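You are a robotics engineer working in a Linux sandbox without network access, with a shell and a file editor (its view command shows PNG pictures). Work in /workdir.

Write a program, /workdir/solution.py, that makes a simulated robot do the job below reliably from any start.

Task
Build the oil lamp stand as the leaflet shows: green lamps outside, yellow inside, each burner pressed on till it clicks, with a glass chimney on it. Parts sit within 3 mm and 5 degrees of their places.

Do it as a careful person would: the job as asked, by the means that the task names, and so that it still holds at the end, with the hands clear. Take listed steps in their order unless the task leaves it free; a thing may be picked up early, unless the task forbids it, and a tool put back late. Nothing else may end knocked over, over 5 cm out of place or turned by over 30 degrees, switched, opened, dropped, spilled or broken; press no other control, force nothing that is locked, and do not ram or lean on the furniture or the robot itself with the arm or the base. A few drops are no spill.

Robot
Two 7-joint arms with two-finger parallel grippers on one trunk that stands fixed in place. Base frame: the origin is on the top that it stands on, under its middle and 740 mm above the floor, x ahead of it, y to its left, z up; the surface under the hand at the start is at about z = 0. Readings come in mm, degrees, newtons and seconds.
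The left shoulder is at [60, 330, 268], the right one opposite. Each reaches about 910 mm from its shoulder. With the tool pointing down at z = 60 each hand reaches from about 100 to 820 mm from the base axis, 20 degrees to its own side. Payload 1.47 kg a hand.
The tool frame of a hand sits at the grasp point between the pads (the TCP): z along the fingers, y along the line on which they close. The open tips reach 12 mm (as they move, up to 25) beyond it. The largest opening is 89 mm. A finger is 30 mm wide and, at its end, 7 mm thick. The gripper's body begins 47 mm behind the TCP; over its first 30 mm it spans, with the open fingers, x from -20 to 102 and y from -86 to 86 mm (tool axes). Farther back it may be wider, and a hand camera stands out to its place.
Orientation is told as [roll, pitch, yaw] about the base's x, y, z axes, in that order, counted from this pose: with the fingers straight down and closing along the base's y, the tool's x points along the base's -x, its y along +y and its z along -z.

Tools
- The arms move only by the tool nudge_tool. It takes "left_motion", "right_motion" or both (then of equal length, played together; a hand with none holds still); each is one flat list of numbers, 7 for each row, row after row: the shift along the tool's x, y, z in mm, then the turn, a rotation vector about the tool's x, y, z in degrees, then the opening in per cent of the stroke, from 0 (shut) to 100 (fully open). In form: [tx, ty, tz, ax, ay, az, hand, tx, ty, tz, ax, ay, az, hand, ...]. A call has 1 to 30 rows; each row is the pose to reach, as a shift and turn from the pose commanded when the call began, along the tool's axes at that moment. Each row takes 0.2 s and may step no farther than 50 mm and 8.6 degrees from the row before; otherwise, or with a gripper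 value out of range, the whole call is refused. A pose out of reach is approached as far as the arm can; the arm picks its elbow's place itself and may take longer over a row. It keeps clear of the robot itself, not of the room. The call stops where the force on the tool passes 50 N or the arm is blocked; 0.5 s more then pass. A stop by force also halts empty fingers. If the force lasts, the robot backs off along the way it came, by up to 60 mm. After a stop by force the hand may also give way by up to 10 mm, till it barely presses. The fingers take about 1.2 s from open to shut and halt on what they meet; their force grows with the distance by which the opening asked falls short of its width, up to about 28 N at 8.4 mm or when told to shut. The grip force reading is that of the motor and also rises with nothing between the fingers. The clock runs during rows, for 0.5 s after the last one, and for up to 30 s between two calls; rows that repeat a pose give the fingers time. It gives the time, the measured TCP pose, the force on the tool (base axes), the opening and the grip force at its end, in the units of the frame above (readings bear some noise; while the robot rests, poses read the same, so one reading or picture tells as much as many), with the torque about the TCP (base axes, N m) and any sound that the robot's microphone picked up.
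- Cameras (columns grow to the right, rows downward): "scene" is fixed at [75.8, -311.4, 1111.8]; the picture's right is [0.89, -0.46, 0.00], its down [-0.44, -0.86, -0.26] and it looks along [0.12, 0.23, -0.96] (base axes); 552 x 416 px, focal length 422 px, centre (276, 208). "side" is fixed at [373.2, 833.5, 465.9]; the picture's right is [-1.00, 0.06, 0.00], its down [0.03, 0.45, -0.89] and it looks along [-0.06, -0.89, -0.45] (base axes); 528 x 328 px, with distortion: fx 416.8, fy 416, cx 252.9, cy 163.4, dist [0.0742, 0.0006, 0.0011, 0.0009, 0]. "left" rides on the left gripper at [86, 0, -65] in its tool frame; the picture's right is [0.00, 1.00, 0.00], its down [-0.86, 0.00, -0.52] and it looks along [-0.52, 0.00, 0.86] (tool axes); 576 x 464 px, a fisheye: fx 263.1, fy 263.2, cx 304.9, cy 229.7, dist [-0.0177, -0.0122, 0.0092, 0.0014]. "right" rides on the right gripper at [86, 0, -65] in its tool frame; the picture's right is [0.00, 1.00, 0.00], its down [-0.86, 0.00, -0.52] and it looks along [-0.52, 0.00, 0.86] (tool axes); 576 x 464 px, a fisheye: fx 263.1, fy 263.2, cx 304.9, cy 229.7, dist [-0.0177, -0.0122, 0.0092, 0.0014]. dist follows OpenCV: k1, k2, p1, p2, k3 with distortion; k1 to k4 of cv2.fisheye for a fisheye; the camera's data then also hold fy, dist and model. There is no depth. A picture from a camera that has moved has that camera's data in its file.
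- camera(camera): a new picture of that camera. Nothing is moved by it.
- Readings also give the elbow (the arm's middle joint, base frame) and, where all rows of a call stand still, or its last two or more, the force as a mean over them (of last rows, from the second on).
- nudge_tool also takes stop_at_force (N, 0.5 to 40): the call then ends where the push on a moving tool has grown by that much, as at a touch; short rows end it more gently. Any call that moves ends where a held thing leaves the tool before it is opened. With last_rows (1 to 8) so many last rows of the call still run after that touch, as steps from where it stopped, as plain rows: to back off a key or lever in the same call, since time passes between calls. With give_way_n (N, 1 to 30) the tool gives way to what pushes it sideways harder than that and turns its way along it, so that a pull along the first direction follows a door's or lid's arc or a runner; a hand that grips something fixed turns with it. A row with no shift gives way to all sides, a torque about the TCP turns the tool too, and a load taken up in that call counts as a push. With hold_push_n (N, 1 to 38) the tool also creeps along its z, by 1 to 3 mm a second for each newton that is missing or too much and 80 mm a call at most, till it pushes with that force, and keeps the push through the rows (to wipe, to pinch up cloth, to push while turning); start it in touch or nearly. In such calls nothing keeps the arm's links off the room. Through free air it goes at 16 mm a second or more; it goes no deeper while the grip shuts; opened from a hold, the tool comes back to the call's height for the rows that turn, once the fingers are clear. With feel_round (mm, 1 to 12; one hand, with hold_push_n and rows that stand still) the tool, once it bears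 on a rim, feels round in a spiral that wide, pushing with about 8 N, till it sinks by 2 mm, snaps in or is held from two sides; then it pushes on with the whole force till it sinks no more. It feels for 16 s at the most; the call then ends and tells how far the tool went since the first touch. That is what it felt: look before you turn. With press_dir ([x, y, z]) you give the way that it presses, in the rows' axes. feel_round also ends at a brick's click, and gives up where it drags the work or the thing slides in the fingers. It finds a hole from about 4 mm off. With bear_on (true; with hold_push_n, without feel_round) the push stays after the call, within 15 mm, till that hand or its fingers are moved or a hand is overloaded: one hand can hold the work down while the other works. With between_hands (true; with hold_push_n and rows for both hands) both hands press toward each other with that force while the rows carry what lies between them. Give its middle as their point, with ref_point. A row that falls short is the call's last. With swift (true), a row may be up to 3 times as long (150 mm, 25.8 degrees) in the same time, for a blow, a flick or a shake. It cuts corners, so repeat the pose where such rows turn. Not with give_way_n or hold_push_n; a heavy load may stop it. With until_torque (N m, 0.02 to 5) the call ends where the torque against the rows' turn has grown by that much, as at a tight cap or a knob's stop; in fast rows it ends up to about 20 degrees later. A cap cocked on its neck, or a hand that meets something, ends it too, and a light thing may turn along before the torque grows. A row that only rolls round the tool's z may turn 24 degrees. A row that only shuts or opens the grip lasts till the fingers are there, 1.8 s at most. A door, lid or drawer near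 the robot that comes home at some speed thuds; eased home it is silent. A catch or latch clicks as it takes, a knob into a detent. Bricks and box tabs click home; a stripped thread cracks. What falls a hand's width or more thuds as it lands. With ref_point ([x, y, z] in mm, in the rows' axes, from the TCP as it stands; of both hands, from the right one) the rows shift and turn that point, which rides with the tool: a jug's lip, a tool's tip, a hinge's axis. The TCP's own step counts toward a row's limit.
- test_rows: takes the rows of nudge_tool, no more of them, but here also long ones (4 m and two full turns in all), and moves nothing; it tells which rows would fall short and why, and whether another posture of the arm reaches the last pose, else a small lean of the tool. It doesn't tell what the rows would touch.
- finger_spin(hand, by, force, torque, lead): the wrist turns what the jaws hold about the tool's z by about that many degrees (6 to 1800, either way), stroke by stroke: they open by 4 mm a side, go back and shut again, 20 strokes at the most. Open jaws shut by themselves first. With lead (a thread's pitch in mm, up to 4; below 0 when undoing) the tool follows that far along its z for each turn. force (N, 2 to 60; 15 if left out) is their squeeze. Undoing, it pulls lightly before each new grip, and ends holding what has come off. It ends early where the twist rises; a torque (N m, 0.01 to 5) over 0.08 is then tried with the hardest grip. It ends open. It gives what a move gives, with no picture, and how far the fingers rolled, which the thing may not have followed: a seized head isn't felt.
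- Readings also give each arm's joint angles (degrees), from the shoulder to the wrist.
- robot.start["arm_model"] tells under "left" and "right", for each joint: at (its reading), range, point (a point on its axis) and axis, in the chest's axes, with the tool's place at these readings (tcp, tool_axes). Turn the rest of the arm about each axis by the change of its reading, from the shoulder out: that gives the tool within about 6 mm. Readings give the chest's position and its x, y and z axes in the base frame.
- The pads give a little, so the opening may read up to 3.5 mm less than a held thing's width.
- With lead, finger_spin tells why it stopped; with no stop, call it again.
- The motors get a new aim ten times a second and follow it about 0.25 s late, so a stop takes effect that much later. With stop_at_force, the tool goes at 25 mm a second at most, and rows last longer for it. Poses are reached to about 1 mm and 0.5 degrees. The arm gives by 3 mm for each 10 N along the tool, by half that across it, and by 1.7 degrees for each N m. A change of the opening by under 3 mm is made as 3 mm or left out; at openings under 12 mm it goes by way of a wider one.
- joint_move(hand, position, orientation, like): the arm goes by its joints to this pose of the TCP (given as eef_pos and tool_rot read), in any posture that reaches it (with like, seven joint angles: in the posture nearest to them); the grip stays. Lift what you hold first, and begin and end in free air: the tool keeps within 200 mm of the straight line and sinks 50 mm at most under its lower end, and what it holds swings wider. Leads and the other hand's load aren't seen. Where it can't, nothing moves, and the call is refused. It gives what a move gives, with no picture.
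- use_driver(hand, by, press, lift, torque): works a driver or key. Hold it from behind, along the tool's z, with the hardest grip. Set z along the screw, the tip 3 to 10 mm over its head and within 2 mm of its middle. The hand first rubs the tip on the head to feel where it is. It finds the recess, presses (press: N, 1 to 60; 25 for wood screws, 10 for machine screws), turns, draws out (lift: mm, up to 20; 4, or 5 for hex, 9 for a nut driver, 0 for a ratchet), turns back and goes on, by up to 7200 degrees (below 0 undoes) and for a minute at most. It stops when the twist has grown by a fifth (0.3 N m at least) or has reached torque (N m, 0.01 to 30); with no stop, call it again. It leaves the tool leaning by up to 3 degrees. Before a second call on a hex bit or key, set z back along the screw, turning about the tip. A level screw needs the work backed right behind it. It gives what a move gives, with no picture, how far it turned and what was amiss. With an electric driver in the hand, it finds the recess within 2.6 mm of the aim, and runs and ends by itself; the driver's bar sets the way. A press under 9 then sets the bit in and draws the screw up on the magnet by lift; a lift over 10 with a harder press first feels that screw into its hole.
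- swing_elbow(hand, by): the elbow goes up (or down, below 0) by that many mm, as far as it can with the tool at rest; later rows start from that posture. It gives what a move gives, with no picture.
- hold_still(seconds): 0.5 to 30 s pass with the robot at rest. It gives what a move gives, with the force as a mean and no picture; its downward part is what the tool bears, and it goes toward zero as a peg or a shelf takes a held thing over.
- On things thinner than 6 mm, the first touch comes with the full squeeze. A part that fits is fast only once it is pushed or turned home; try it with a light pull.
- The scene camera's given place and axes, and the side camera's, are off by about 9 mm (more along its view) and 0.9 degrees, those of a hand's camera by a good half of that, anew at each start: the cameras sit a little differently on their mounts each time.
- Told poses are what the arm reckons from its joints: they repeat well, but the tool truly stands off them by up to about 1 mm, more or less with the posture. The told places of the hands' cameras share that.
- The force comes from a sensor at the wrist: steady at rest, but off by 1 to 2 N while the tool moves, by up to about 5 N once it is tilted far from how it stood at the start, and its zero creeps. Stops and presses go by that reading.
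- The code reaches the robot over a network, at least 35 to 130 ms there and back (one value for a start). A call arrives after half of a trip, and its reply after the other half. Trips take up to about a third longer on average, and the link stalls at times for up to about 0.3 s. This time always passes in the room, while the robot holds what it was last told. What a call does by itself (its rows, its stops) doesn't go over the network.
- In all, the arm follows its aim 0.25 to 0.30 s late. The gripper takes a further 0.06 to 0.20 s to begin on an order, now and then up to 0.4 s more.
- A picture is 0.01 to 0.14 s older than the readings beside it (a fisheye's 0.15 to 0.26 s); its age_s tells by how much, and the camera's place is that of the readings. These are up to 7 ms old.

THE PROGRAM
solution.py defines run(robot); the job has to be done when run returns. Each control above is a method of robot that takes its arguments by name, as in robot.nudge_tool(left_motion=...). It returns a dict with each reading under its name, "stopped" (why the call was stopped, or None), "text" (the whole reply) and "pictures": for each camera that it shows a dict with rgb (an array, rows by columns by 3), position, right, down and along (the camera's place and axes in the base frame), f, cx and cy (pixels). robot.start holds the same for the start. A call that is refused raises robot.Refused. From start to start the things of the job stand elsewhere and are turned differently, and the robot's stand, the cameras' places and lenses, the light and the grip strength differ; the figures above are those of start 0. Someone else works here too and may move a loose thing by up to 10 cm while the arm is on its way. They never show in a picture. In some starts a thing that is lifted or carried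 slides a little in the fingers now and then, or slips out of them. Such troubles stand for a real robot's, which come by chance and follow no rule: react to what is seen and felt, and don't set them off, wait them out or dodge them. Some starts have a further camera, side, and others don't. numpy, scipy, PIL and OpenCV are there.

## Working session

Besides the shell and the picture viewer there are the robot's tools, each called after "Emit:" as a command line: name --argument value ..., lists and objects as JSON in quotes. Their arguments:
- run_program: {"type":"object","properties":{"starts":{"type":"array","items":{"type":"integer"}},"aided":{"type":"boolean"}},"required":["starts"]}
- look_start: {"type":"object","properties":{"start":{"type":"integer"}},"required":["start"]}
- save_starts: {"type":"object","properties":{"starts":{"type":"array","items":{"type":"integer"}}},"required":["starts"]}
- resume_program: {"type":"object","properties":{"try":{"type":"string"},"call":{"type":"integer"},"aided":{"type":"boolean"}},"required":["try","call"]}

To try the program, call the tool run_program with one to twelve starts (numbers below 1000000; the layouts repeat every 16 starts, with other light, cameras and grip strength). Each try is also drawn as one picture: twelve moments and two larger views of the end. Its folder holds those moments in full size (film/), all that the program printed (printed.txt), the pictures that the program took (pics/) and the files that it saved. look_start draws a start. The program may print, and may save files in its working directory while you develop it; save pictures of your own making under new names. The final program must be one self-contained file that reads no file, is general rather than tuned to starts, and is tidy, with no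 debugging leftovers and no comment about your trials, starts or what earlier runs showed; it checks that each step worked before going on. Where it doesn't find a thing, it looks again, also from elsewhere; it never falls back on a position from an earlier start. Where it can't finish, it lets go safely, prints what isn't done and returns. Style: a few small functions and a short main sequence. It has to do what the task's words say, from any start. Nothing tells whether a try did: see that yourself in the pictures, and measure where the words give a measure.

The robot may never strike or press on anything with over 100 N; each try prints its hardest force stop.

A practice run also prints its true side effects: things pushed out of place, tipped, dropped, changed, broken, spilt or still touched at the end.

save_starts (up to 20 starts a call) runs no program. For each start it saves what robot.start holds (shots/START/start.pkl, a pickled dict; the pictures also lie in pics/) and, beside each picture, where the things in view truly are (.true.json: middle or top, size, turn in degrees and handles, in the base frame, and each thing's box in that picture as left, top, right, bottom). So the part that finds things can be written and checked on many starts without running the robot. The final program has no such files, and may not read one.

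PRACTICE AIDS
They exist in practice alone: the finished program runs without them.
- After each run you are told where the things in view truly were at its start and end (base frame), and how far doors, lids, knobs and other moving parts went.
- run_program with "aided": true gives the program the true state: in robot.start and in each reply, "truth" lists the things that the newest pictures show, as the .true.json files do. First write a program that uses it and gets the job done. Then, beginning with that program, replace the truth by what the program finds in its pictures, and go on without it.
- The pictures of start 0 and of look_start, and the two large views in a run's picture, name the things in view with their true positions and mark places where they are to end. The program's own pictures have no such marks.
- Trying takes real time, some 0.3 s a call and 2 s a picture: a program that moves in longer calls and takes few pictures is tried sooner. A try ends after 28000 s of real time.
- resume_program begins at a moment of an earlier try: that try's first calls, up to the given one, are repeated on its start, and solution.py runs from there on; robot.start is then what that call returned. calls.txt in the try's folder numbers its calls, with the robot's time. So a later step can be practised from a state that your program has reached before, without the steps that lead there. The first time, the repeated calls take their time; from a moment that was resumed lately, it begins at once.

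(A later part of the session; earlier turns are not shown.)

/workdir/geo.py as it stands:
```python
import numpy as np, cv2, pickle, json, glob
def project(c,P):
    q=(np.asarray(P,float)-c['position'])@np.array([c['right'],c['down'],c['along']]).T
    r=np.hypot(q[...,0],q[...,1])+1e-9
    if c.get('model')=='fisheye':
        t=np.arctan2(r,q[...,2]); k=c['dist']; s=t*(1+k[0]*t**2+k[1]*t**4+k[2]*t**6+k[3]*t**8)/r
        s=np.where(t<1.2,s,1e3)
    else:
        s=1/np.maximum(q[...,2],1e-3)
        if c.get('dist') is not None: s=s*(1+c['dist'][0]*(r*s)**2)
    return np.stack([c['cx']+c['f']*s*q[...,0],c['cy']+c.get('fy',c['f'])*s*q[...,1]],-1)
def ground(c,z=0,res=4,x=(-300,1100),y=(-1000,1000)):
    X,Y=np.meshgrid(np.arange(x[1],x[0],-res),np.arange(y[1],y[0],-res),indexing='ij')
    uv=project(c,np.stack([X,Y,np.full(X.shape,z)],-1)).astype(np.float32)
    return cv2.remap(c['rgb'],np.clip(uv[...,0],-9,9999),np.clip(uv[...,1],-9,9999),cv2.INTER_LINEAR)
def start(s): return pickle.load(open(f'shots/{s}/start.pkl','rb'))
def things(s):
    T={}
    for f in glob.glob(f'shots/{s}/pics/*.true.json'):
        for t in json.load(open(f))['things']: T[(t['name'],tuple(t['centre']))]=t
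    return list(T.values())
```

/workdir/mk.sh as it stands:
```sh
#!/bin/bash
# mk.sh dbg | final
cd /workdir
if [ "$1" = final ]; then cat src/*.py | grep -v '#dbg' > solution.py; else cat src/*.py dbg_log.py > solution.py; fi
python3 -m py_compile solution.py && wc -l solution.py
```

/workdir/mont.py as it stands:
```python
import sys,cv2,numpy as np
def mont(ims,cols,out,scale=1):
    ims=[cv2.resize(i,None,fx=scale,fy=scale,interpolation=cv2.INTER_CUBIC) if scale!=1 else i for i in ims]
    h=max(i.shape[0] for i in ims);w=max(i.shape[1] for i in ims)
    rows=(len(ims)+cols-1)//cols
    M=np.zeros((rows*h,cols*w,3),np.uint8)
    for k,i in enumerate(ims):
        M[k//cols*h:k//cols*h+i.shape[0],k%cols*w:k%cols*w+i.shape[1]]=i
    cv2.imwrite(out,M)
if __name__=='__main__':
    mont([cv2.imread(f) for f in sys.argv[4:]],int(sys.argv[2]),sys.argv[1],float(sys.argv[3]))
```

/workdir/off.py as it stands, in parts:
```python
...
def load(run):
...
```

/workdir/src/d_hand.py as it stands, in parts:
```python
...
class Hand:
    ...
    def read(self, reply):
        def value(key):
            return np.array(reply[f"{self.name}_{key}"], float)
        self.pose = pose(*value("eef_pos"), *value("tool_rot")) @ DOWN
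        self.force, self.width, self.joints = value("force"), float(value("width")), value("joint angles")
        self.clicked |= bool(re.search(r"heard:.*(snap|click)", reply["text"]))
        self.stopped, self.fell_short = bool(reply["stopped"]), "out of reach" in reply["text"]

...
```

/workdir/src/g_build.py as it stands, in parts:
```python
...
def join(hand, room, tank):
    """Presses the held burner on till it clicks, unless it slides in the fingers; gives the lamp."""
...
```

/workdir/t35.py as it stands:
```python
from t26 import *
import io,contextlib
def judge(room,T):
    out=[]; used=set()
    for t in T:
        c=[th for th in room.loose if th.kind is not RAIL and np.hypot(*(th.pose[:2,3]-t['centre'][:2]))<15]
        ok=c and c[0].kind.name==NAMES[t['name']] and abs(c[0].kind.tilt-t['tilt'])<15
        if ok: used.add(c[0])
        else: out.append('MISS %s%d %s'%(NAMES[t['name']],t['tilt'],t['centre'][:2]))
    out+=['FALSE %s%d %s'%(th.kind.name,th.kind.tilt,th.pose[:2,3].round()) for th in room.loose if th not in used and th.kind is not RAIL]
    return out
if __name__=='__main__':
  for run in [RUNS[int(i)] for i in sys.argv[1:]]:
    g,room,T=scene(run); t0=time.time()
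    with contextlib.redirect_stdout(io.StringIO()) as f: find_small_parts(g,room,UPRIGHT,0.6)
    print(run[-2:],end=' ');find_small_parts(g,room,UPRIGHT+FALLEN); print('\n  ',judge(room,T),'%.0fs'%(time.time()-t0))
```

```bash
cd /workdir && cat src/g_build.py
```

```text
# ---------------------------------------------------------------- planning a move

# lean, end_lean: of the hand when it takes a part and when it sets it down; twist: its heading on a fallen part.
Grip = namedtuple("Grip", "lean end_lean twist")
LEANS, STEEPEST = (0, 15, -15, 30, -28), 63


def grips(kind):
    """The ways to hold a part, in groups, the better ones first. A fallen part is turned
    upright as far as the hand can lean; failing that, it is just laid where there is more room."""
    if not kind.tilt:
        return [[Grip(lean, lean, 0) for lean in leans] for leans in (LEANS[:3], LEANS[3:4 if kind is RAIL else 5])]
    righting = [[Grip(lean, min(lean + kind.tilt, STEEPEST), 0)] for lean in (-28, -15, 0)]
    return righting + [[Grip(lean, lean, twist) for lean in LEANS for twist in range(0, 360, 90 if kind.length < 70 else 180)]]


def width_for(kind, grip):
    return kind.length if grip.twist % 180 else kind.width


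def grip_pose(kind, place, yaw, lean):
    """The tool's pose when it holds a part at this place."""
    height = kind.tips + 15 * abs(np.sin(np.radians(lean))) + 10 * np.cos(np.radians(lean))
    return pose(*place[:3, 3] + (0, 0, height), 0, lean, yaw) @ DOWN @ pose(z=10 - tip_reach(kind.width))


def way_down(hand, kind, tool):
    """From the pose that looks at a place straight down to it."""
    return [raised(tool, height) for height in (110, 70, 30, 0)]


def way_to_seat(hand, kind, tool):
    """From the pose that looks past the held part at its seat down to the seat."""
    polar = hand.polar_of(tool)
    if kind is RAIL:
        lookout = polar + (0, 0, 150, 90 if polar[3] < 170 else -90, 0)
        return [hand.place_of(lookout), *hand.arc(lookout, polar + (0, 0, 150, 0, 0))[2::3], raised(tool, 60), tool]
    above = raised(tool, kind.height + 25)
    return [pose(*-40 * unit(tool[:2, 0])) @ above, above, raised(tool, 30), tool]


def rated_ways(hand, room, ways, opening, but):
    """The (cost, poses) of the ways that are clear and within reach, the roomiest and easiest first."""
    found = []
    for poses in ways:
        radius, _, _, turn, _ = hand.polar_of(poses[-1])
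        if 5 < turn < 335 and all(map(hand.spans, poses)):
            gap = room_for(hand, room, poses, opening, but=but).min()
            if gap > 3:
                cramp = 320 - radius - np.hypot(*(hand.wrist(poses[-1]) - hand.shoulder)[:2])
                strain = abs(turn - 110) / 200 + radius / 500 + max(radius - 620, 0) / 12 + max(cramp, 0) / 10
                found.append((60 / min(gap, 30) + strain, poses))
    return sorted(found, key=lambda rated: rated[0])


def headings(kind, place):
    return heading(place) + np.arange(0, 360, 360 if kind.tilt else 180 if kind.length else 15)


def takes(hand, room, thing, grip):
    kind = thing.kind
    tools = [grip_pose(kind, thing.pose, yaw + grip.twist, grip.lean) for yaw in headings(kind, thing.pose)]
    ways = [way_down(hand, kind, tool) for tool in tools]
    return rated_ways(hand, room, ways, width_for(kind, grip) + 20, [thing, *thing.supports])


def puts(hand, room, thing, slot, grip):
    kind, place, way = slot.kind, slot.pose(), way_to_seat if slot.supports else way_down
    ways = [way(hand, kind, grip_pose(kind, place, yaw, grip.end_lean)) for yaw in headings(kind, place)]
    return rated_ways(hand, room, ways, width_for(thing.kind, grip) + 10, [thing, *slot.supports])


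def plans(room, thing, slots):
    """The (hand, grip, slot) with which the thing can be both taken and put down, the easiest first."""
    for group, slot in itertools.product(grips(thing.kind), slots):
        found = []
        for grip, hand in itertools.product(group, room.hands):
            take = takes(hand, room, thing, grip)
            put = take and puts(hand, room, thing, slot, grip)
            if put:
                found.append((abs(grip.lean) / 3 + take[0][0] + put[0][0], (hand, grip, slot)))
        yield from (plan for _, plan in sorted(found, key=lambda rated: rated[0]))


# ---------------------------------------------------------------- taking and putting

def locate(thing, view):
    """Moves the thing to where a near view shows it; it must be about where it is expected."""
    seen = Thing(thing.kind, thing.pose)
    fit([seen], [view], *((ON_STAND, 8) if thing.pose[2, 3] > 1 else (ON_TABLE, 24)))
    print('    see', thing.kind.name, difference(thing.pose, seen.pose)[[0, 1, 5]].round(1), round(likeness(seen, [view]), 2), TRUE(seen), CALL())  #dbg
    if likeness(seen, [view]) < 0.8 * thing.kind.faintest:
        raise Trouble(f"the {thing.kind.name} is not where it was")
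    thing.pose = seen.pose


def arrive(hand, room, ways):
    """Travels to the start of the first way that the arm can go through; gives the tool's heading at its end."""
    for other in room.hands:
        if other is not hand and ways:
            park(other, room)
    for _, poses in ways[:6]:
        with suppress(NoWay):
            travel(hand, room, hand.polar_of(poses[0]))
            if hand.reaches(poses):
                return heading(poses[-1])
    raise NoWay(f"the {hand.name} hand can't get there")


def grasp(hand, tool, width):
    """Goes straight down round a part and shuts the fingers."""
    hand.jaws(width + 20)
    hand.glide(raised(tool, 70))
    if not hand.play(hand.line(tool, 10) + [tool], stop_at_force=8):
        raise (Trouble if hand.stopped else NoWay)(f"the {hand.name} hand doesn't get down to a part")
    hand.jaws(0)
    print('    grip', hand.width, hand.force, CALL())  #dbg


def let_go(hand, rise):
    hand.jaws(hand.width + 10)
    hand.held = None
    hand.glide(raised(hand.aim, rise), 20)


def feel_ends(hand, chimney, tool):
    """A lying chimney looks the same from both ends; the fingers tell its bottom, which is 4 mm wider."""
    grasp(hand, pose(*31 * chimney.pose[:3, 0]) @ tool, chimney.kind.width)
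    narrow = hand.width < 32.7
    let_go(hand, 70)
    if narrow:
        chimney.pose = chimney.pose @ pose(-11, yaw=180)
        raise NoWay("the chimney lies the other way round")


def take(hand, room, thing, grip):
    kind, width = thing.kind, width_for(thing.kind, grip)
    hand.opening = width + 20
    yaw = arrive(hand, room, takes(hand, room, thing, grip))
    hand.jaws(width + 20)
    locate(thing, hand.look())
    if kind.length:
        yaw += wrap(heading(thing.pose) - yaw, 90)
    tool = grip_pose(kind, thing.pose, yaw, grip.lean)
    if kind.upright is CHIMNEY and grip.end_lean > grip.lean:
        feel_ends(hand, thing, tool)
    grasp(hand, tool, width)
    if abs(hand.width - width) > (15 if kind.tilt else 4):
        raise Trouble(f"the {kind.name} is not in the {hand.name} hand")
    (room.built if thing.supports else room.loose).remove(thing)
    hand.held, hand.grip, hand.clicked = thing, inv(hand.pose) @ pose(*thing.pose[:3, 3], yaw=heading(hand.pose)), False
    hand.grip[1, 3] = 0
    if thing.supports:
        hand.glide(raised(hand.pose, kind.depth + 4), 2)
    hand.glide(raised(tool, 110), 20)


def note_slide(hand, view):
    """Corrects the grip where a picture shows that the held part has slid down in the fingers."""
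    kind, place = hand.held.kind, view.tool @ hand.grip
    score, slide = max((likeness(Thing(kind, raised(place, -by)), [view], 1), by) for by in np.arange(-2, 20, 0.5))
    print('    slid', slide, round(score, 2), TRUE(Thing(kind, raised(place, -slide))), CALL())  #dbg
    if score > kind.faintest and slide > 2:
        hand.grip = inv(view.tool) @ raised(place, 1 - slide)


def aim_at(hand, room, slot, yaw):
    """Looks past the held part at what is to bear it; gives the part's pose on its seat."""
    view = hand.look()
    note_slide(hand, view)
    view.hide(view.tool @ hand.grip, hand.held.blocks(), 6)
    for other in room.built:
        if other.supports == slot.supports:
            view.hide(other.pose, other.blocks())
    for support in slot.supports:
        locate(support, view)
    place = slot.pose()
    if slot.kind.length:
        yaw += wrap(heading(place) - yaw, 180)
    return pose(*place[:3, 3], yaw=yaw)


def press(hand, limit, done):
    """Pushes down in small steps till done() or up to a force, and eases off again.
    The springy arm would tip what it presses on, so each step also steers against side force and drift."""
    start, rest, steer = hand.pose, hand.force, np.zeros(3)
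    slant = 0.4 * unit((hand.shoulder - start[:3, 3]) * (1, 1, 0))
    for _ in range(40):
        force, drift = hand.force - rest, (hand.pose - start)[:3, 3]
        if done() or force[2] > limit:
            break
        if force[2] > 1:
            steer += (0.2 * force - 0.4 * drift) * (1, 1, 0)
        spring = max(hand.pose[2, 3] - hand.aim[2, 3], 0)
        spring += min(1 + 0.3 * spring, 2.5)
        if not hand.play([pose(*steer + spring * slant + (0, 0, drift[2] - spring)) @ start] * 2):
            break
    print('    press', drift.round(1), force.round(1), hand.width, hand.clicked, CALL())  #dbg
    hand.play(hand.line(hand.pose, 3))


def lower(hand, place):
    """Lowers the held part onto its seat; tells whether it got there."""
    def seated():
        return (hand.pose @ hand.grip)[2, 3] < place[2, 3] + 2.3

    tool = place @ inv(hand.grip)
    hand.glide(raised(tool, hand.held.kind.depth + 5), 15)
    hand.play(hand.line(tool, 1.5), stop_at_force=3)
    print('    touch', difference(tool, hand.pose).round(1), hand.force, CALL())  #dbg
    if not seated():
        note_slide(hand, hand.look())
    if not seated():
        press(hand, 6, seated)
    return seated()


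def join(hand, room, tank):
    """Presses the held burner on till it clicks, unless it slides in the fingers; gives the lamp."""
    lamp, low = Thing(LAMP, tank.pose, tank.colour), hand.pose[2, 3] - 6
    room.loose[room.loose.index(tank)] = lamp
    for name, change in (("tank", -1), ("burner", -1), ("lamp", 1)):
        room.stock[name] += change
    press(hand, 38, lambda: hand.clicked or hand.pose[2, 3] < low)
    room.unclicked = None if hand.clicked else lamp
    return lamp


def put(hand, room, slot, grip):
    """Sets the held part on its seat and looks whether it sits there."""
    kind = slot.kind
    place = aim_at(hand, room, slot, arrive(hand, room, puts(hand, room, hand.held, slot, grip)))
    tool = place @ inv(hand.grip)
    hand.glide(raised(tool, hand.aim[2, 3] - tool[2, 3]))
    if not any(lower(hand, place @ pose(*shift)) for shift in ((0, 0), (1.8, 0), (-1.8, 0), (0, 1.8), (0, -1.8))):
        raise Trouble(f"the {kind.name} doesn't go onto its seat")
    if kind is BURNER:
        thing = join(hand, room, *slot.supports)
    else:
        thing = Thing(kind, place, slot.colour, slot.supports)
        room.built.append(thing)
    let_go(hand, kind.height + 45)
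    locate(thing, hand.look())


def set_down(hand, room, slot, grip):
    """Lowers the held part onto the bare table till it touches. If it doesn't stand then, it has to be found anew."""
    thing = hand.held
    arrive(hand, room, puts(hand, room, thing, slot, grip))
    hand.glide(raised(hand.aim, -75), 15)
    hand.play(hand.line(raised(hand.aim, -60), 2), stop_at_force=3)
    x, y, _ = moved(hand.pose, (0, 0, tip_reach(hand.width) - 10))
    print('    down', hand.pose[:3, 3].round(1), hand.force, CALL())  #dbg
    if thing.kind.tilt + grip.lean - grip.end_lean < 30:
        room.loose.append(Thing(slot.kind, pose(x, y, yaw=heading(hand.pose)), thing.colour))
    let_go(hand, 100)


def carry(room, things, slots):
    """Brings the first of the things that can be handled to one of the slots; tells whether there was one."""
    for thing in things:
        for hand, grip, slot in plans(room, thing, slots):
            print(thing.kind.name, thing.kind.tilt or '', thing.pose[:2, 3].round(), '->', slot.pose()[:3, 3].round(), CALL(), 'plans', hand.name[0] + '/'.join(map(str, grip if thing.kind.tilt else grip[:1])))  #dbg
            with suppress(NoWay):
                take(hand, room, thing, grip)
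            if hand.held:
                (put if slot.supports else set_down)(hand, room, slot, grip)
                return True
    return False


def fill(room, slot):
    """Brings a fitting part to the slot; one that lies or stands badly is first stood on a free spot."""
    def parts(most_tilt):
        return [thing for thing in room.lying(slot.kind) if thing.colour == slot.colour and thing.kind.tilt <= most_tilt]

    if not (carry(room, parts(0), [slot])
            or carry(room, parts(180), room.free_slots(slot.kind)) and carry(room, parts(0), [slot])):
        raise Trouble(f"no {slot.kind.name} stands ready for its place")


def click(room, lamp):
    """Presses on the burner's rim with both finger tips till it clicks."""
    ways = {hand: takes(hand, room, lamp, Grip(0, 0, 0)) for hand in room.hands}
    hand = min(ways, key=lambda hand: ways[hand][0][0] if ways[hand] else np.inf)
    yaw = arrive(hand, room, ways[hand])
    locate(lamp, hand.look())
    rim = pose(*lamp.pose[:2, 3], LAMP.rim[1], yaw=yaw) @ DOWN @ pose(z=-tip_reach(33))
    hand.glide(raised(rim, 20))
    hand.jaws(33)
    hand.glide(raised(rim, 2), 6)
    hand.clicked = False
    press(hand, 38, lambda: hand.clicked)
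    room.unclicked = None if hand.clicked else lamp
    hand.play(hand.line(raised(hand.aim, 12), 3))
    hand.glide(raised(hand.aim, 60))
    if room.unclicked:
        raise Trouble("a burner doesn't click")


def free_hand(hand, room):
    """Gets the hand out of whatever it was doing; a part that it still holds goes back on the table."""
    hand.jaws(0 if hand.held else min(hand.width + 10, STROKE))
    if hand.width < 4:
        hand.held = None
    hand.play(hand.line(raised(hand.aim, np.clip(260 - hand.aim[2, 3], 0, 100)), 15))
    if hand.held:
        kind, lean = hand.held.kind.upright or hand.held.kind, hand.polar()[4]
        for slot in [Slot(kind, (), hand.held.pose)] if kind is RAIL else room.free_slots(kind):
            with suppress(NoWay):
                return set_down(hand, room, slot, Grip(lean, lean, 0))
        raise Trouble(f"the {hand.name} hand finds no place for the {kind.name}")


# ---------------------------------------------------------------- the job

def fill_all(room, kind):
    for slot in room.empty_slots(kind):
        fill(room, slot)


def fit_burner(room):
    """One move toward the next lamp. The stand is too loose to press on: the click shakes tanks out of the rail.
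    So a tank is lifted out, takes its burner backed by the table, and goes back."""
    lamps, tanks = room.lying(LAMP), room.lying(TANK)
    if lamps and room.unclicked:
        click(room, min(lamps, key=lambda lamp: apart(lamp.pose, room.unclicked.pose)))
    elif slots := [slot for slot in room.empty_slots(LAMP) for lamp in lamps if slot.colour == lamp.colour]:
        fill(room, slots[0])
    elif tanks and not tanks[0].kind.tilt:
        fill(room, Slot(BURNER, (tanks[0],), pose(z=52.4)))
    elif not carry(room, tanks or room.placed(TANK), room.free_slots(TANK)):
        raise Trouble("no tank is at hand for a burner")


def build(room):
    """Does what is still to be done, in the leaflet's order."""
    fill_all(room, POST)
    fill_all(room, RAIL)
    if not room.stock["lamp"]:
        fill_all(room, TANK)
    while len(room.placed(LAMP)) < 4:
        fit_burner(room)
    fill_all(room, CHIMNEY)


def not_done(room):
    wanted = (POST, 2), (RAIL, 1), (LAMP, 4), (CHIMNEY, 4)
    return [f"{count - len(room.placed(kind))} of {count} {kind.name}s" for kind, count in wanted
            if len(room.placed(kind)) < count]


def run(robot):
    hands = [Hand(robot, name) for name in ("left", "right")]
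    pictures = robot.start["pictures"]
    room = Room(hands, find_leaflet([View(pictures["scene"])] + [View(pictures[hand.name], hand) for hand in hands]))
    for attempt in range(8):
        try:
            for hand in hands * bool(attempt):
                free_hand(hand, room)
            views = survey(room)
            if not not_done(room):
                return print("The stand is built.")
            for hand in hands * (not attempt):
                calibrate(hand, room, views)
            build(room)
        except Trouble as trouble:
            print(f"Looking again: {trouble}.")
    for hand in hands:
        with suppress(Trouble):
            free_hand(hand, room)
            park(hand, room)
    print("Not in place:", ", ".join(not_done(room)) or "nothing, but the last look is lacking")
```

```bash
cd /workdir && cat dbg_log.py rep.py pr.sh && ./mk.sh dbg
```

```text
import pickle as _pickle, traceback as _tb
np.set_printoptions(suppress=True,linewidth=200)
_N={'stand foot':'foot','bamboo rail':'rail','bamboo post':'post','lamp tank':'tank','wick burner':'burner','lamp chimney':'chimney'}
class _Rec:
    def __init__(s, robot): s._r=robot; s.start=robot.start; s.Refused=robot.Refused; s.log=[('start',{},robot.start)]; s.n=0; s.last=dict(robot.start)
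    def __getattr__(s, k):
        f=getattr(s._r,k)
        def g(**kw):
            try: rep=f(**kw)
            except s.Refused as e: print('   REFUSED',k,str(e)[:200]); raise
            s.n+=1; s.log.append((k,kw,rep)); s.last.update(rep)
            if k=='test_rows':
                if 'fall short' in rep['text']: print('   [%d]'%s.n,rep['text'][:200])
            else:
                extra=[l[:160] for l in rep['text'].split('\n') if not l.startswith(('left_','right_','chest','clock','left j','right j','stops so far','taken')) and 'as much as was asked' not in l]
                if extra: print('   [%d]'%s.n,k,extra)
            return rep
        return g
def CALL(): return '[%d t=%.0f]'%(REC.n,REC.last['clock'])
def TRUE(thing):
    T=REC.last.get('truth') or []
    if isinstance(T,dict): T=T.get('things',[])
    c=moved(thing.pose,(0,0,29.5 if thing.kind is FOOT else thing.kind.height/2))
    T=[t for t in T if _N.get(t['name'])==thing.kind.name]
    if not T: return ''
    t=min(T,key=lambda t:np.linalg.norm(c-t['centre'])); return 'err%s tilt %s'%((c-t['centre']).round(1),t.get('tilt'))
_run=run
def run(robot):
    global REC
    REC=r=_Rec(robot)
    try: _run(r)
    except Exception: print(_tb.format_exc()[-700:])
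    finally:
        _pickle.dump(r.log,open('log.pkl','wb'))
        for _ in range(30): print(' '*90)
"""terse verdict of the last N runs from log.pkl truth / printed.txt"""
import sys,glob,re,pickle,numpy as np
for d in sorted(glob.glob('runs/*'))[-int(sys.argv[1]):]:
    P=[l for l in open(d+'/printed.txt').read().split('\n') if l.strip()]
    steps=[l for l in P if '->' in l]
    print('==',d[5:],len(steps),'moves:',' '.join(re.search(r'(\w+) \[[^\]]*\] ->',l)[1][0]+(l.split('plans')[1].split() or ['NONE'])[0].split(':')[0].replace('l0','L').replace('r0','R') for l in steps))
    for l in P:
        if re.search(r'Looking|Not done|Error|Trouble|NoWay|REFUSED|thud|stopped|out of reach|fall short|left the',l): print('   ',l.strip()[:170])
#!/bin/bash
# pr.sh N : terse print of the last N runs
cd /workdir
for d in $(ls -d runs/* | tail -${1:-1}); do echo "== $d"; grep -v '^ *$' $d/printed.txt | sed -E 's/-0\. /0 /g; s/-0\.\]/0]/g; s/\. / /g; s/\.\]/]/g; s/ +/ /g; s/\[ /[/g; s/ \]/]/g; s/ tilt 0//; s/ t=[0-9]+//' | cut -c1-${2:-330}; done
1305 solution.py
```

Emit:
run_program --starts '[80,81,82,83]'

```text
start 80: the program ran to its end; ended at 1316 s after 871 calls; force stops 0; side effects: none; picture: runs/058_start80/film.png
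truly, at the start (base frame, mm): stand foot middle [448.0, -87.0, 30.0], turned -68.0 degrees; bamboo post middle [349.0, 397.0, 44.0], turned 100.0 degrees; bamboo post middle [279.0, -325.0, 44.0], turned -121.0 degrees; bamboo rail middle [277.0, 26.0, 8.0], turned -91.0 degrees; lamp tank middle [151.0, -477.0, 29.0], turned 70.0 degrees; lamp chimney middle [255.0, -426.0, 28.0], turned -115.0 degrees; lamp tank middle [145.0, 249.0, 29.0], turned -102.0 degrees; lamp chimney middle [507.0, 205.0, 28.0], turned 27.0 degrees; lamp tank middle [431.0, -421.0, 29.0], turned 63.0 degrees; lamp chimney middle [119.0, 109.0, 28.0], turned -103.0 degrees; lamp tank middle [201.0, 378.0, 29.0], turned -53.0 degrees; lamp chimney middle [155.0, -369.0, 28.0], turned 138.0 degrees; wick burner middle [412.0, 226.0, 17.0], turned -140.0 degrees; wick burner middle [246.0, -217.0, 17.0], turned 60.0 degrees; wick burner middle [314.0, 280.0, 17.0], turned 124.0 degrees; wick burner middle [298.0, -549.0, 17.0], turned 24.0 degrees
truly, at the end (base frame, mm): stand foot middle [448.0, -87.0, 30.0], turned -68.0 degrees; bamboo post middle [384.0, 72.0, 72.0], turned 55.0 degrees; bamboo post middle [512.0, -246.0, 72.0], turned -122.0 degrees; bamboo rail middle [448.0, -86.0, 98.0], turned -68.0 degrees; lamp tank middle [491.0, -194.0, 121.0], turned 98.0 degrees; lamp chimney middle [462.0, -121.0, 181.0], turned -40.0 degrees; lamp tank middle [433.0, -50.0, 121.0], turned -144.0 degrees; lamp chimney middle [404.0, 21.0, 181.0], turned 26.0 degrees; lamp tank middle [462.0, -122.0, 121.0], turned 94.0 degrees; lamp chimney middle [434.0, -50.0, 181.0], turned 0.0 degrees; lamp tank middle [404.0, 22.0, 121.0], turned -158.0 degrees; lamp chimney middle [490.0,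 -194.0, 181.0], turned 107.0 degrees; wick burner middle [433.0, -50.0, 160.0], turned -152.0 degrees; wick burner middle [462.0, -122.0, 160.0], turned 150.0 degrees; wick burner middle [404.0, 22.0, 160.0], turned 34.0 degrees; wick burner middle [491.0, -194.0, 160.0], turned -75.0 degrees

start 81: the program ran to its end; ended at 1216 s after 828 calls; force stops 0; side effects: none; picture: runs/058_start81/film.png
truly, at the start (base frame, mm): stand foot middle [386.0, -16.0, 30.0], turned -84.0 degrees; bamboo post middle [516.0, -48.0, 44.0], turned -122.0 degrees; bamboo post middle [138.0, -432.0, 44.0], turned -83.0 degrees; bamboo rail middle [189.0, 12.0, 8.0], turned -99.0 degrees; lamp tank middle [255.0, -300.0, 29.0], turned 76.0 degrees; lamp chimney middle [164.0, -250.0, 28.0], turned -127.0 degrees; lamp tank middle [200.0, 272.0, 29.0], turned -16.0 degrees; lamp chimney middle [361.0, 413.0, 28.0], turned -175.0 degrees; lamp tank middle [324.0, -377.0, 29.0], turned -164.0 degrees; lamp chimney middle [497.0, 135.0, 28.0], turned -103.0 degrees; lamp tank middle [396.0, 319.0, 29.0], turned -171.0 degrees; lamp chimney middle [556.0, -298.0, 28.0], turned 75.0 degrees; wick burner middle [524.0, 22.0, 17.0], turned 87.0 degrees; wick burner middle [519.0, -157.0, 17.0], turned 169.0 degrees; wick burner middle [260.0, 368.0, 17.0], turned 154.0 degrees; wick burner middle [441.0, -332.0, 17.0], turned 130.0 degrees
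truly, at the end (base frame, mm): stand foot middle [386.0, -16.0, 30.0], turned -84.0 degrees; bamboo post middle [369.0, 155.0, 72.0], turned -122.0 degrees; bamboo post middle [404.0, -188.0, 72.0], turned 51.0 degrees; bamboo rail middle [387.0, -17.0, 98.0], turned -84.0 degrees; lamp tank middle [399.0, -133.0, 121.0], turned 60.0 degrees; lamp chimney middle [391.0, -56.0, 181.0], turned 96.0 degrees; lamp tank middle [384.0, 23.0, 121.0], turned -91.0 degrees; lamp chimney middle [377.0, 100.0, 181.0], turned 140.0 degrees; lamp tank middle [391.0, -56.0, 121.0], turned -150.0 degrees; lamp chimney middle [385.0, 23.0, 181.0], turned -177.0 degrees; lamp tank middle [376.0, 100.0, 121.0], turned 173.0 degrees; lamp chimney middle [400.0, -133.0, 181.0], turned 105.0 degrees; wick burner middle [384.0, 23.0, 160.0], turned 133.0 degrees; wick burner middle [391.0, -56.0, 160.0], turned -52.0 degrees; wick burner middle [376.0, 100.0, 160.0], turned 94.0 degrees; wick burner middle [399.0, -133.0, 160.0], turned -109.0 degrees

start 82: the program ran to its end; ended at 1358 s after 966 calls; force stops 0; side effects: none; picture: runs/058_start82/film.png
truly, at the start (base frame, mm): stand foot middle [431.0, 32.0, 30.0], turned -84.0 degrees; bamboo post middle [547.0, 433.0, 44.0], turned -10.0 degrees; bamboo post middle [279.0, -121.0, 44.0], turned -63.0 degrees; bamboo rail middle [294.0, 127.0, 8.0], turned -91.0 degrees; lamp tank middle [514.0, -316.0, 29.0], turned -111.0 degrees; lamp chimney middle [494.0, -221.0, 28.0], turned -84.0 degrees; lamp tank middle [470.0, 293.0, 29.0], turned 141.0 degrees; lamp chimney middle [211.0, 380.0, 28.0], turned 91.0 degrees; lamp tank middle [176.0, -24.0, 29.0], turned -24.0 degrees; lamp chimney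 middle [122.0, 170.0, 28.0], turned -67.0 degrees; lamp tank middle [389.0, 600.0, 29.0], turned 157.0 degrees; lamp chimney middle [86.0, -224.0, 28.0], turned 108.0 degrees; wick burner middle [474.0, 489.0, 17.0], turned -154.0 degrees; wick burner middle [175.0, -404.0, 17.0], turned -90.0 degrees; wick burner middle [345.0, 441.0, 17.0], turned -158.0 degrees; wick burner middle [99.0, -121.0, 17.0], turned 43.0 degrees
truly, at the end (base frame, mm): stand foot middle [431.0, 32.0, 30.0], turned -84.0 degrees; bamboo post middle [413.0, 204.0, 72.0], turned -41.0 degrees; bamboo post middle [449.0, -138.0, 72.0], turned -78.0 degrees; bamboo rail middle [431.0, 34.0, 98.0], turned -84.0 degrees; lamp tank middle [443.0, -82.0, 121.0], turned -100.0 degrees; lamp chimney middle [435.0, -4.0, 181.0], turned 80.0 degrees; lamp tank middle [428.0, 73.0, 121.0], turned -10.0 degrees; lamp chimney middle [418.0, 149.0, 181.0], turned -19.0 degrees; lamp tank middle [435.0, -4.0, 121.0], turned -39.0 degrees; lamp chimney middle [428.0, 73.0, 181.0], turned -67.0 degrees; lamp tank middle [418.0, 150.0, 121.0], turned 95.0 degrees; lamp chimney middle [443.0, -81.0, 181.0], turned -25.0 degrees; wick burner middle [418.0, 150.0, 160.0], turned 157.0 degrees; wick burner middle [443.0, -82.0, 160.0], turned 120.0 degrees; wick burner middle [428.0, 73.0, 160.0], turned 165.0 degrees; wick burner middle [435.0, -4.0, 160.0], turned 146.0 degrees

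start 83: the program ran to its end; ended at 1330 s after 956 calls; force stops 0; side effects: none; picture: runs/058_start83/film.png
truly, at the start (base frame, mm): stand foot middle [417.0, -248.0, 30.0], turned -91.0 degrees; bamboo post middle [285.0, -109.0, 44.0], turned -117.0 degrees; bamboo post middle [411.0, -617.0, 44.0], turned 17.0 degrees; bamboo rail middle [192.0, -264.0, 8.0], turned -89.0 degrees; lamp tank middle [228.0, -508.0, 29.0], turned -117.0 degrees; lamp chimney middle [115.0, -462.0, 28.0], turned 149.0 degrees; lamp tank middle [413.0, 163.0, 29.0], turned -88.0 degrees; lamp chimney middle [559.0, 54.0, 28.0], turned 123.0 degrees; lamp tank middle [425.0, -523.0, 29.0], turned 102.0 degrees; lamp chimney middle [324.0, 191.0, 28.0], turned -7.0 degrees; lamp tank middle [536.0, -69.0, 29.0], turned -158.0 degrees; lamp chimney middle [155.0, -601.0, 28.0], turned 83.0 degrees; wick burner middle [208.0, 27.0, 17.0], turned -67.0 degrees; wick burner middle [351.0, -506.0, 17.0], turned -121.0 degrees; wick burner middle [185.0, 100.0, 17.0], turned 107.0 degrees; wick burner middle [511.0, -282.0, 17.0], turned 88.0 degrees
truly, at the end (base frame, mm): stand foot middle [417.0, -248.0, 30.0], turned -91.0 degrees; bamboo post middle [420.0, -77.0, 72.0], turned -132.0 degrees; bamboo post middle [415.0, -421.0, 72.0], turned 32.0 degrees; bamboo rail middle [417.0, -250.0, 98.0], turned -91.0 degrees; lamp tank middle [415.0, -368.0, 121.0], turned -58.0 degrees; lamp chimney middle [416.0, -290.0, 181.0], turned 104.0 degrees; lamp tank middle [418.0, -212.0, 121.0], turned -117.0 degrees; lamp chimney middle [419.0, -212.0, 181.0], turned 108.0 degrees; lamp tank middle [416.0, -290.0, 121.0], turned -150.0 degrees;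 lamp chimney middle [420.0, -134.0, 181.0], turned -22.0 degrees; lamp tank middle [420.0, -133.0, 121.0], turned 156.0 degrees; lamp chimney middle [415.0, -368.0, 181.0], turned 157.0 degrees; wick burner middle [418.0, -212.0, 160.0], turned 84.0 degrees; wick burner middle [415.0, -368.0, 160.0], turned -106.0 degrees; wick burner middle [420.0, -133.0, 160.0], turned 30.0 degrees; wick burner middle [416.0, -290.0, 160.0], turned -55.0 degrees
```

```bash
cd /workdir && python3 rep.py 4; mkdir -p old/src_058 && cp src/*.py old/src_058/
```

```text
Traceback (most recent call last):
  File "/workdir/rep.py", line 6, in <module>
    print('==',d[5:],len(steps),'moves:',' '.join(re.search(r'(\w+) \[[^\]]*\] ->',l)[1][0]+(l.split('plans')[1].split() or ['NONE'])[0].split(':')[0].replace('l0','L').replace('r0','R') for l in steps))
                                         ~~~~~~~~^^^^^^^^^^^^^^^^^^^^^^^^^^^^^^^^^^^^^^^^^^^^^^^^^^^^^^^^^^^^^^^^^^^^^^^^^^^^^^^^^^^^^^^^^^^^^^^^^^^^^^^^^^^^^^^^^^^^^^^^^^^^^^^^^^^^^^^^^^^^^^^^^^^^^^^^^
  File "/workdir/rep.py", line 6, in <genexpr>
    print('==',d[5:],len(steps),'moves:',' '.join(re.search(r'(\w+) \[[^\]]*\] ->',l)[1][0]+(l.split('plans')[1].split() or ['NONE'])[0].split(':')[0].replace('l0','L').replace('r0','R') for l in steps))
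                                                  ~~~~~~~~~~~~~~~~~~~~~~~~~~~~~~~~~~~^^^
TypeError: 'NoneType' object is not subscriptable
```

View /workdir/runs/058_start80/film.png

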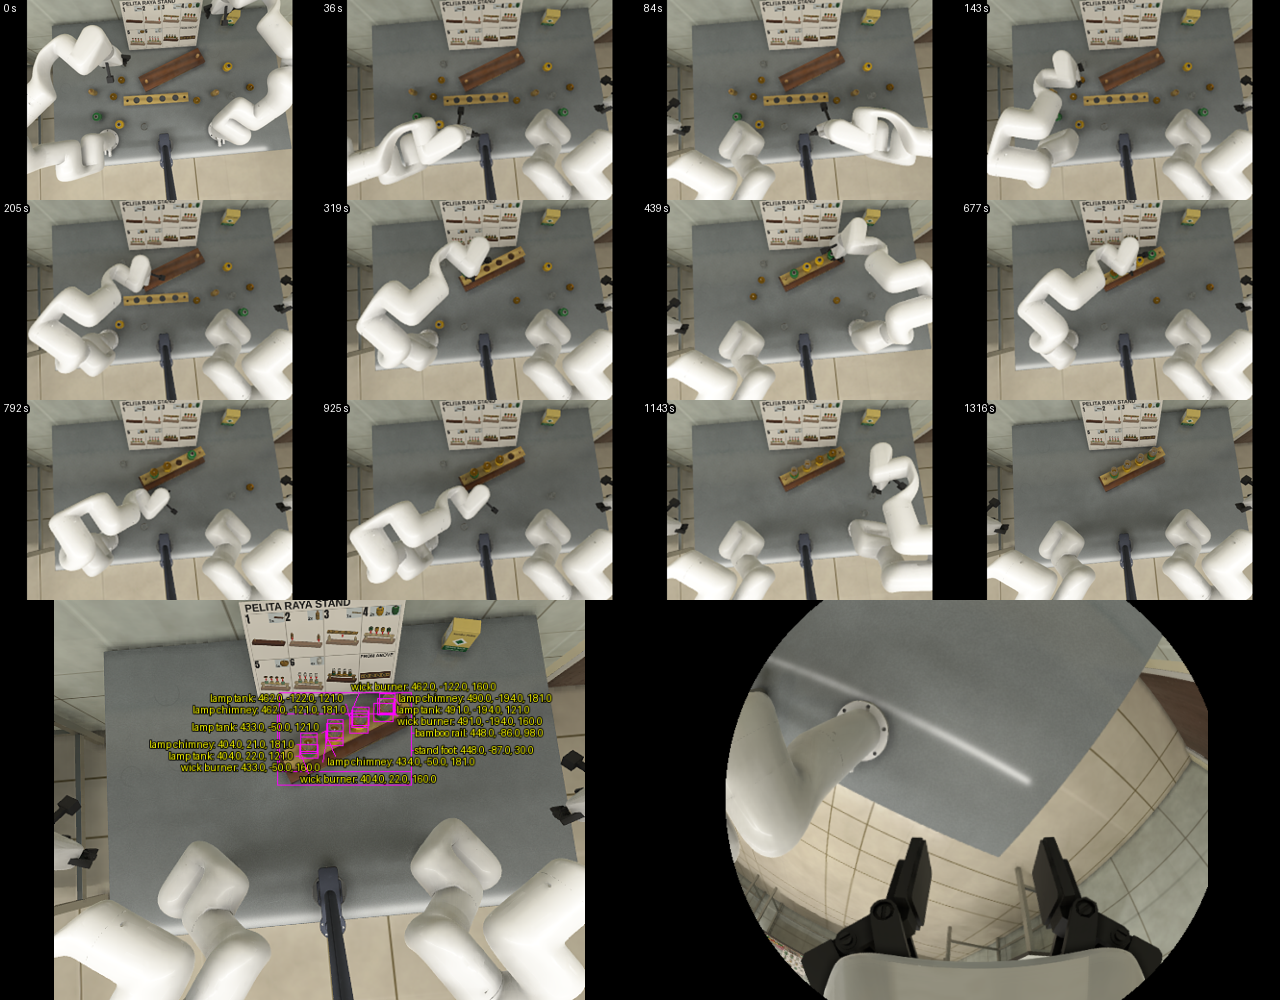

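```bash
cd /workdir && python3 - <<'E'
s=open('rep.py').read()
s=s.replace("re.search(r'(\\w+) \\[[^\\]]*\\] ->',l)[1][0]","l.split()[0][0]")
open('rep.py','w').write(s)
E
python3 rep.py 4; ls runs/058_start80 runs | tail -60 | tr '\n' ' '; cat tr.py; python3 - <<'E'
import pickle
L=pickle.load(open('/workdir/runs/049_start64/log.pkl','rb'))
print(L[0][2]['truth'][:3])
E
```

```text
== 058_start80 25 moves: pL pR rR tl-15 tl-15 tR tr15 tR bL lR tL bL lL tL bR lL tR bR lR cL cL cr-28 cr30 cR cr-28
    [614] nudge_tool ['stopped in row 4 (left hand): the held thing left the tool; the commanded pose is now the measured one']
    [712] right hand would fall short: row 3, 4 (row 3: the arm would meet the robot's body; short by 35.0 mm and 0.0 degrees; no clear posture reaches the last pose from her
    [715] nudge_tool ["right hand out of reach, approached as far as the arm can: row 4 (row 4: the arm would meet the robot's body; short by 5.0 mm and 0.0 degrees)"]
    [718] nudge_tool ["right hand out of reach, approached as far as the arm can: row 4 (row 4: the arm would meet the robot's body; short by 4.0 mm and 0.0 degrees)"]
    [721] nudge_tool ["right hand out of reach, approached as far as the arm can: row 4 (row 4: the arm would meet the robot's body; short by 12.0 mm and 0.0 degrees)"]
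    [724] nudge_tool ["right hand out of reach, approached as far as the arm can: row 4 (row 4: the arm would meet the robot's body; short by 12.0 mm and 0.0 degrees)"]
    [727] nudge_tool ["right hand out of reach, approached as far as the arm can: row 4 (row 4: the arm would meet the robot's body; short by 14.0 mm and 0.0 degrees)"]
    [730] nudge_tool ["right hand out of reach, approached as far as the arm can: row 4 (row 4: the arm would meet the robot's body; short by 10.0 mm and 0.0 degrees)"]
    [733] nudge_tool ["right hand out of reach, approached as far as the arm can: row 6 (row 6: the arm would meet the robot's body; short by 18.0 mm and 0.0 degrees)"]
    [736] nudge_tool ["right hand out of reach, approached as far as the arm can: row 5 (row 5: the arm would meet the robot's body; short by 16.0 mm and 0.0 degrees)"]
    [739] nudge_tool ["right hand out of reach, approached as far as the arm can: row 5 (row 5: the arm would meet the robot's body; short by 16.0 mm and 0.0 degrees)"]
    [774] nudge_tool ["right hand out of reach, approached as far as the arm can: row 1 (row 1: the arm would meet the robot's body; short by 11.0 mm and 0.0 degrees)"]
== 058_start81 23 moves: pL pr-15 rL tL tl-15 tR tR tL bL lL tL bR lL tL bR lL tL bR lL cL cL cr-15 cR
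    [529] nudge_tool ['stopped in row 3 (right hand): the held thing left the tool; the commanded pose is now the measured one']
== 058_start82 24 moves: pL pR rL tL tL tL tR tR tL bL lL tL bL lL tL bR lL tL br-15 lL cl-15 cl-15 cR cr-15
    Looking again: the tank is not in the left hand.
    [652] nudge_tool ['stopped in row 3 (left hand): the held thing left the tool; the commanded pose is now the measured one']
== 058_start83 24 moves: pR pR rr-15 tR tR tR tR tR bL lR tR bR lR tR bR bR lR tR bR lR cL cR cr-15 cR
    Looking again: the right hand doesn't get down to a part.
    [646] nudge_tool ['stopped in row 5 (right hand): the held thing left the tool; the commanded pose is now the measured one']
031_start39 031_start40 031_start41 032_start32 033_start32 034_start18 035_start18 036_start18 037_start18 038_start18 039_start18 040_start32 041_start32 042_start32 043_start18 044_start18 045_start18 046_start18 047_start1 048_start48 048_start49 048_start50 048_start51 048_start52 048_start54 048_start56 048_start58 049_start64 049_start65 049_start66 049_start67 050_start68 050_start69 050_start71 050_start73 051_start72 051_start74 051_start75 051_start76 051_start77 051_start78 052_start77 053_start72 054_start73 055_start69 056_start76 057_start78 058_start80 058_start81 058_start82 058_start83  runs/058_start80: calls.txt film film.png log.pkl pics printed.txt solution.py import pickle,sys,glob,numpy as np
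L=pickle.load(open(glob.glob(f'runs/{sys.argv[1]}*/log.pkl')[0],'rb')); a,b=int(sys.argv[2]),int(sys.argv[3]); names=sys.argv[4:]
for i in range(a,b+1):
    k,kw,r=L[i]; T=r.get('truth') or []
    hn='left' if 'left_motion' in kw or 'left' in (kw.get('hand'),kw.get('camera')) else 'right'
    print(i,k[:5],len(kw.get(hn+'_motion',[]))//7,r.get('clock'),*[str(r.get(hn+x)).replace(' ','') for x in('_eef_pos','_force','_width')],' '.join('%s%d,%d,%d/%d'%(t['name'].split()[-1][:2],*t['centre'],t['tilt']) for t in T if any(n in t['name'] for n in names) and (t['centre'][2]>60 or 'all' in names)))
[{'name': 'stand foot', 'centre': [448.0, -87.0, 30.0], 'size': [410.0, 100.0, 59.0], 'yaw': -68.0, 'tilt': 0, 'foot_top_z': [0.0, 59.0]}, {'name': 'bamboo post', 'centre': [349.0, 397.0, 44.0], 'size': [35.0, 35.0, 87.0], 'yaw': 100.0, 'tilt': 0, 'foot_top_z': [0.0, 87.0]}, {'name': 'bamboo post', 'centre': [279.0, -325.0, 44.0], 'size': [35.0, 35.0, 87.0], 'yaw': -121.0, 'tilt': 0, 'foot_top_z': [0.0, 87.0]}]
```

```bash
cd /workdir && cat > t37.py <<'E'
import pickle,sys,glob,numpy as np
for d in sorted(glob.glob('runs/04[89]*')):
    L=pickle.load(open(d+'/log.pkl','rb'))
    foot=None; last=None; out=[]
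    for i,(k,kw,r) in enumerate(L):
        T=r.get('truth') or []
        for t in T:
            if t['name']=='stand foot': foot=t
        if foot is None: continue
        a=np.radians(foot['yaw']); R=np.array([[np.cos(a),np.sin(a)],[-np.sin(a),np.cos(a)]])
        for t in T:
            if t['name']=='bamboo rail' and abs(t['centre'][2]-98)<1.5:
                e=R@(np.array(t['centre'][:2])-foot['centre'][:2])
                cur=tuple(e.round(1))
                if cur!=last: out.append('%d:(%.1f,%.1f)'%(i,*cur)); last=cur
    print(d[5:],' '.join(out[:40]))
E
python3 t37.py
```

```text
048_start48 182:(0.4,0.9)
048_start49 190:(0.1,1.0) 375:(0.0,0.0) 376:(0.1,1.0) 432:(0.2,2.0) 433:(0.1,1.0) 434:(-1.9,1.2)
048_start50 187:(-1.0,0.1) 213:(0.0,0.0) 284:(-1.0,0.1) 288:(-1.1,-0.9) 289:(-1.0,0.1) 330:(0.2,-1.4)
048_start51 
048_start52 200:(-1.3,0.6) 434:(-0.9,-0.4) 443:(-1.3,0.6) 444:(-0.9,-0.4) 447:(0.0,0.0) 448:(-0.4,0.9)
048_start54 184:(0.0,0.0)
048_start56 189:(0.9,-1.1)
048_start58 180:(-1.0,-0.2) 181:(-1.1,0.8) 279:(-1.0,-0.2) 363:(0.0,0.0)
049_start64 181:(-0.9,0.4)
049_start65 213:(1.1,0.9)
049_start66 187:(0.0,0.0) 215:(-0.1,-1.0) 218:(0.9,-1.1) 272:(-0.1,-1.0) 404:(0.9,-1.1) 542:(-0.1,-1.0)
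049_start67 180:(0.0,0.0) 269:(-0.0,1.0)
```

```bash
cd /workdir && cat off.py t36.py | head -120; grep -n "mount" runs/058_start8*/printed.txt | cut -c1-220
```

```text
import pickle,glob,sys,time,json
import geo
from mont import mont
exec(''.join(open(f).read() for f in sorted(glob.glob('src/*.py'))))
np.set_printoptions(suppress=True,linewidth=170)
class Rb: pass
def load(run):
    L=pickle.load(open(glob.glob(f'runs/{run}*/log.pkl')[0],'rb')); r=Rb(); r.start=L[0][2]
    H={n:Hand(r,n) for n in('left','right')}; V=[]
    for i,l in enumerate(L):
        if 'left_eef_pos' in l[2]:
            for h in H.values(): h.read(l[2])
        if l[0]=='camera' and l[1]['camera'] in H:
            n=l[1]['camera']; v=View(l[2]['pictures'][n],H[n]); v.i=i; V.append(v)
    return L,list(H.values()),V
def draw(thing,view,scale=3,pad=12):
    s=Sighting(thing,view); uv=s.uv
    lo=np.clip(uv.min(0)-pad,0,[575,463]).astype(int); hi=np.clip(uv.max(0)+pad,0,[575,463]).astype(int)
    im=cv2.resize(view.picture['rgb'][lo[1]:hi[1],lo[0]:hi[0],::-1],None,fx=scale,fy=scale,interpolation=cv2.INTER_CUBIC)
    for p in (uv-lo+.5)*scale-.5: cv2.circle(im,tuple(np.round(p*16).astype(int)),12,(0,0,255),-1,cv2.LINE_AA,4)
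    return im
NAMES={'stand foot':'foot','bamboo rail':'rail','bamboo post':'post','lamp tank':'tank','wick burner':'burner','lamp chimney':'chimney'}
def TRUE(t): return ''
def CALL(): return ''
def leaflet(L,H):
    r=Rb(); r.start=L[0][2]; hs=[Hand(r,n) for n in('left','right')]; P=r.start['pictures']
    return find_leaflet([View(P['scene'])]+[View(P[h.name],h) for h in hs])
def true_room(s):
    st=geo.start(s); r=Rb(); r.start=st; H=[Hand(r,n) for n in('left','right')]
    room=Room(H,leaflet([(0,0,st)],H)); K={k.name:k for k in(FOOT,RAIL,POST,TANK,BURNER,CHIMNEY)}
    for t in geo.things(s):
        th=Thing(K[NAMES[t['name']]],pose(*t['centre'][:2],yaw=t['yaw'] if t['size'][0]>200 else 0))
        if th.kind is FOOT: room.built=[th]+[Thing(PEG,th.pose@pose(x,0,FOOT_TOP)) for x in PEGS]
        else: room.loose.append(th)
    return room
def survey_views(run,hi=76):
    L=pickle.load(open(glob.glob(f'runs/{run}*/log.pkl')[0],'rb')); r=Rb(); r.start=L[0][2]
    H={n:Hand(r,n) for n in('left','right')}; V=[]
    P=open(glob.glob(f'runs/{run}*/printed.txt')[0]).read()
    for h,m in zip(H.values(),re.findall(r'mount \[([^\]]*)\]',P)): h.mount=np.array(m.split(),float)
    for i,l in enumerate(L[:hi]):
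        if 'left_eef_pos' in l[2]:
            for h in H.values(): h.read(l[2])
        if l[0]=='camera' and l[1]['camera'] in H:
            n=l[1]['camera']; v=View(l[2]['pictures'][n],H[n]); v.i=i; V.append(v)
    return L,list(H.values()),V
from t35 import *
print([(k.name,k.tilt,round(k.length),round(k.height),round(k.tips)) for k in FALLEN])
C={}
try: C=pickle.load(open('v/fallen.pkl','rb'))
except Exception: pass
for run in RUNS:
    if run not in C:
        g,room,T=scene(run)
        with contextlib.redirect_stdout(io.StringIO()): find_small_parts(g,room,UPRIGHT+FALLEN); find_clutter(g,room)
        C[run]=room.leaflet,[((t.kind.name,t.kind.tilt),t.pose) for t in room.loose],[((t.kind.name,0),t.pose) for t in room.built],[tuple(c) for c in room.clutter]
        pickle.dump(C,open('v/fallen.pkl','wb'))
K={(k.name,k.tilt):k for k in UPRIGHT+FALLEN+[FOOT,PEG,RAIL]}
def room_of(run):
    L=pickle.load(open(f'runs/{run}/log.pkl','rb')); r=Rb(); r.start=L[0][2]
    lf,lo,bu,cl=C[run]; room=Room([Hand(r,n) for n in('left','right')],lf)
    room.loose=[Thing(K[k],p) for k,p in lo]; room.built=[Thing(K[k],p) for k,p in bu]; room.clutter=[Solid(*c) for c in cl]; return room
if __name__=='__main__':
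  for run in RUNS:
    room=room_of(run); out=[]
    for t in room.loose:
        if t.kind.tilt:
            p=next(plans(room,t,room.free_slots(t.kind.upright)),None)
            out.append('%s%d(%d,%d):%s'%(t.kind.name[:2],t.kind.tilt,*t.pose[:2,3],p and p[0].name[0]+str(tuple(p[1])).replace(' ','')))
    print(run[-2:],*out)
runs/058_start80/printed.txt:5:  mount [ 1.48 -0.88  2.65 -0.05  0.   -0.7 ] [98 t=144]
runs/058_start80/printed.txt:6:  mount [-3.9  -3.96 -5.6  -0.57 -0.29 -0.1 ] [114 t=170]
runs/058_start81/printed.txt:5:  mount [ 2.11  0.4  -2.8  -0.08  0.09 -0.31] [98 t=142]
runs/058_start81/printed.txt:6:  mount [-3.01 -0.74  2.3  -0.05 -0.59 -0.38] [115 t=170]
runs/058_start82/printed.txt:5:  mount [-1.05  1.92 -2.61  0.08  0.22 -0.15] [97 t=137]
runs/058_start82/printed.txt:6:  mount [ 2.98  2.73 -6.58 -0.14  0.49 -0.12] [114 t=165]
runs/058_start83/printed.txt:5:  mount [ 2.06  4.01 -6.2  -0.25 -0.08  0.14] [97 t=140]
runs/058_start83/printed.txt:6:  mount [ 2.09  2.19 -8.22 -0.29 -0.3  -0.19] [114 t=168]
```

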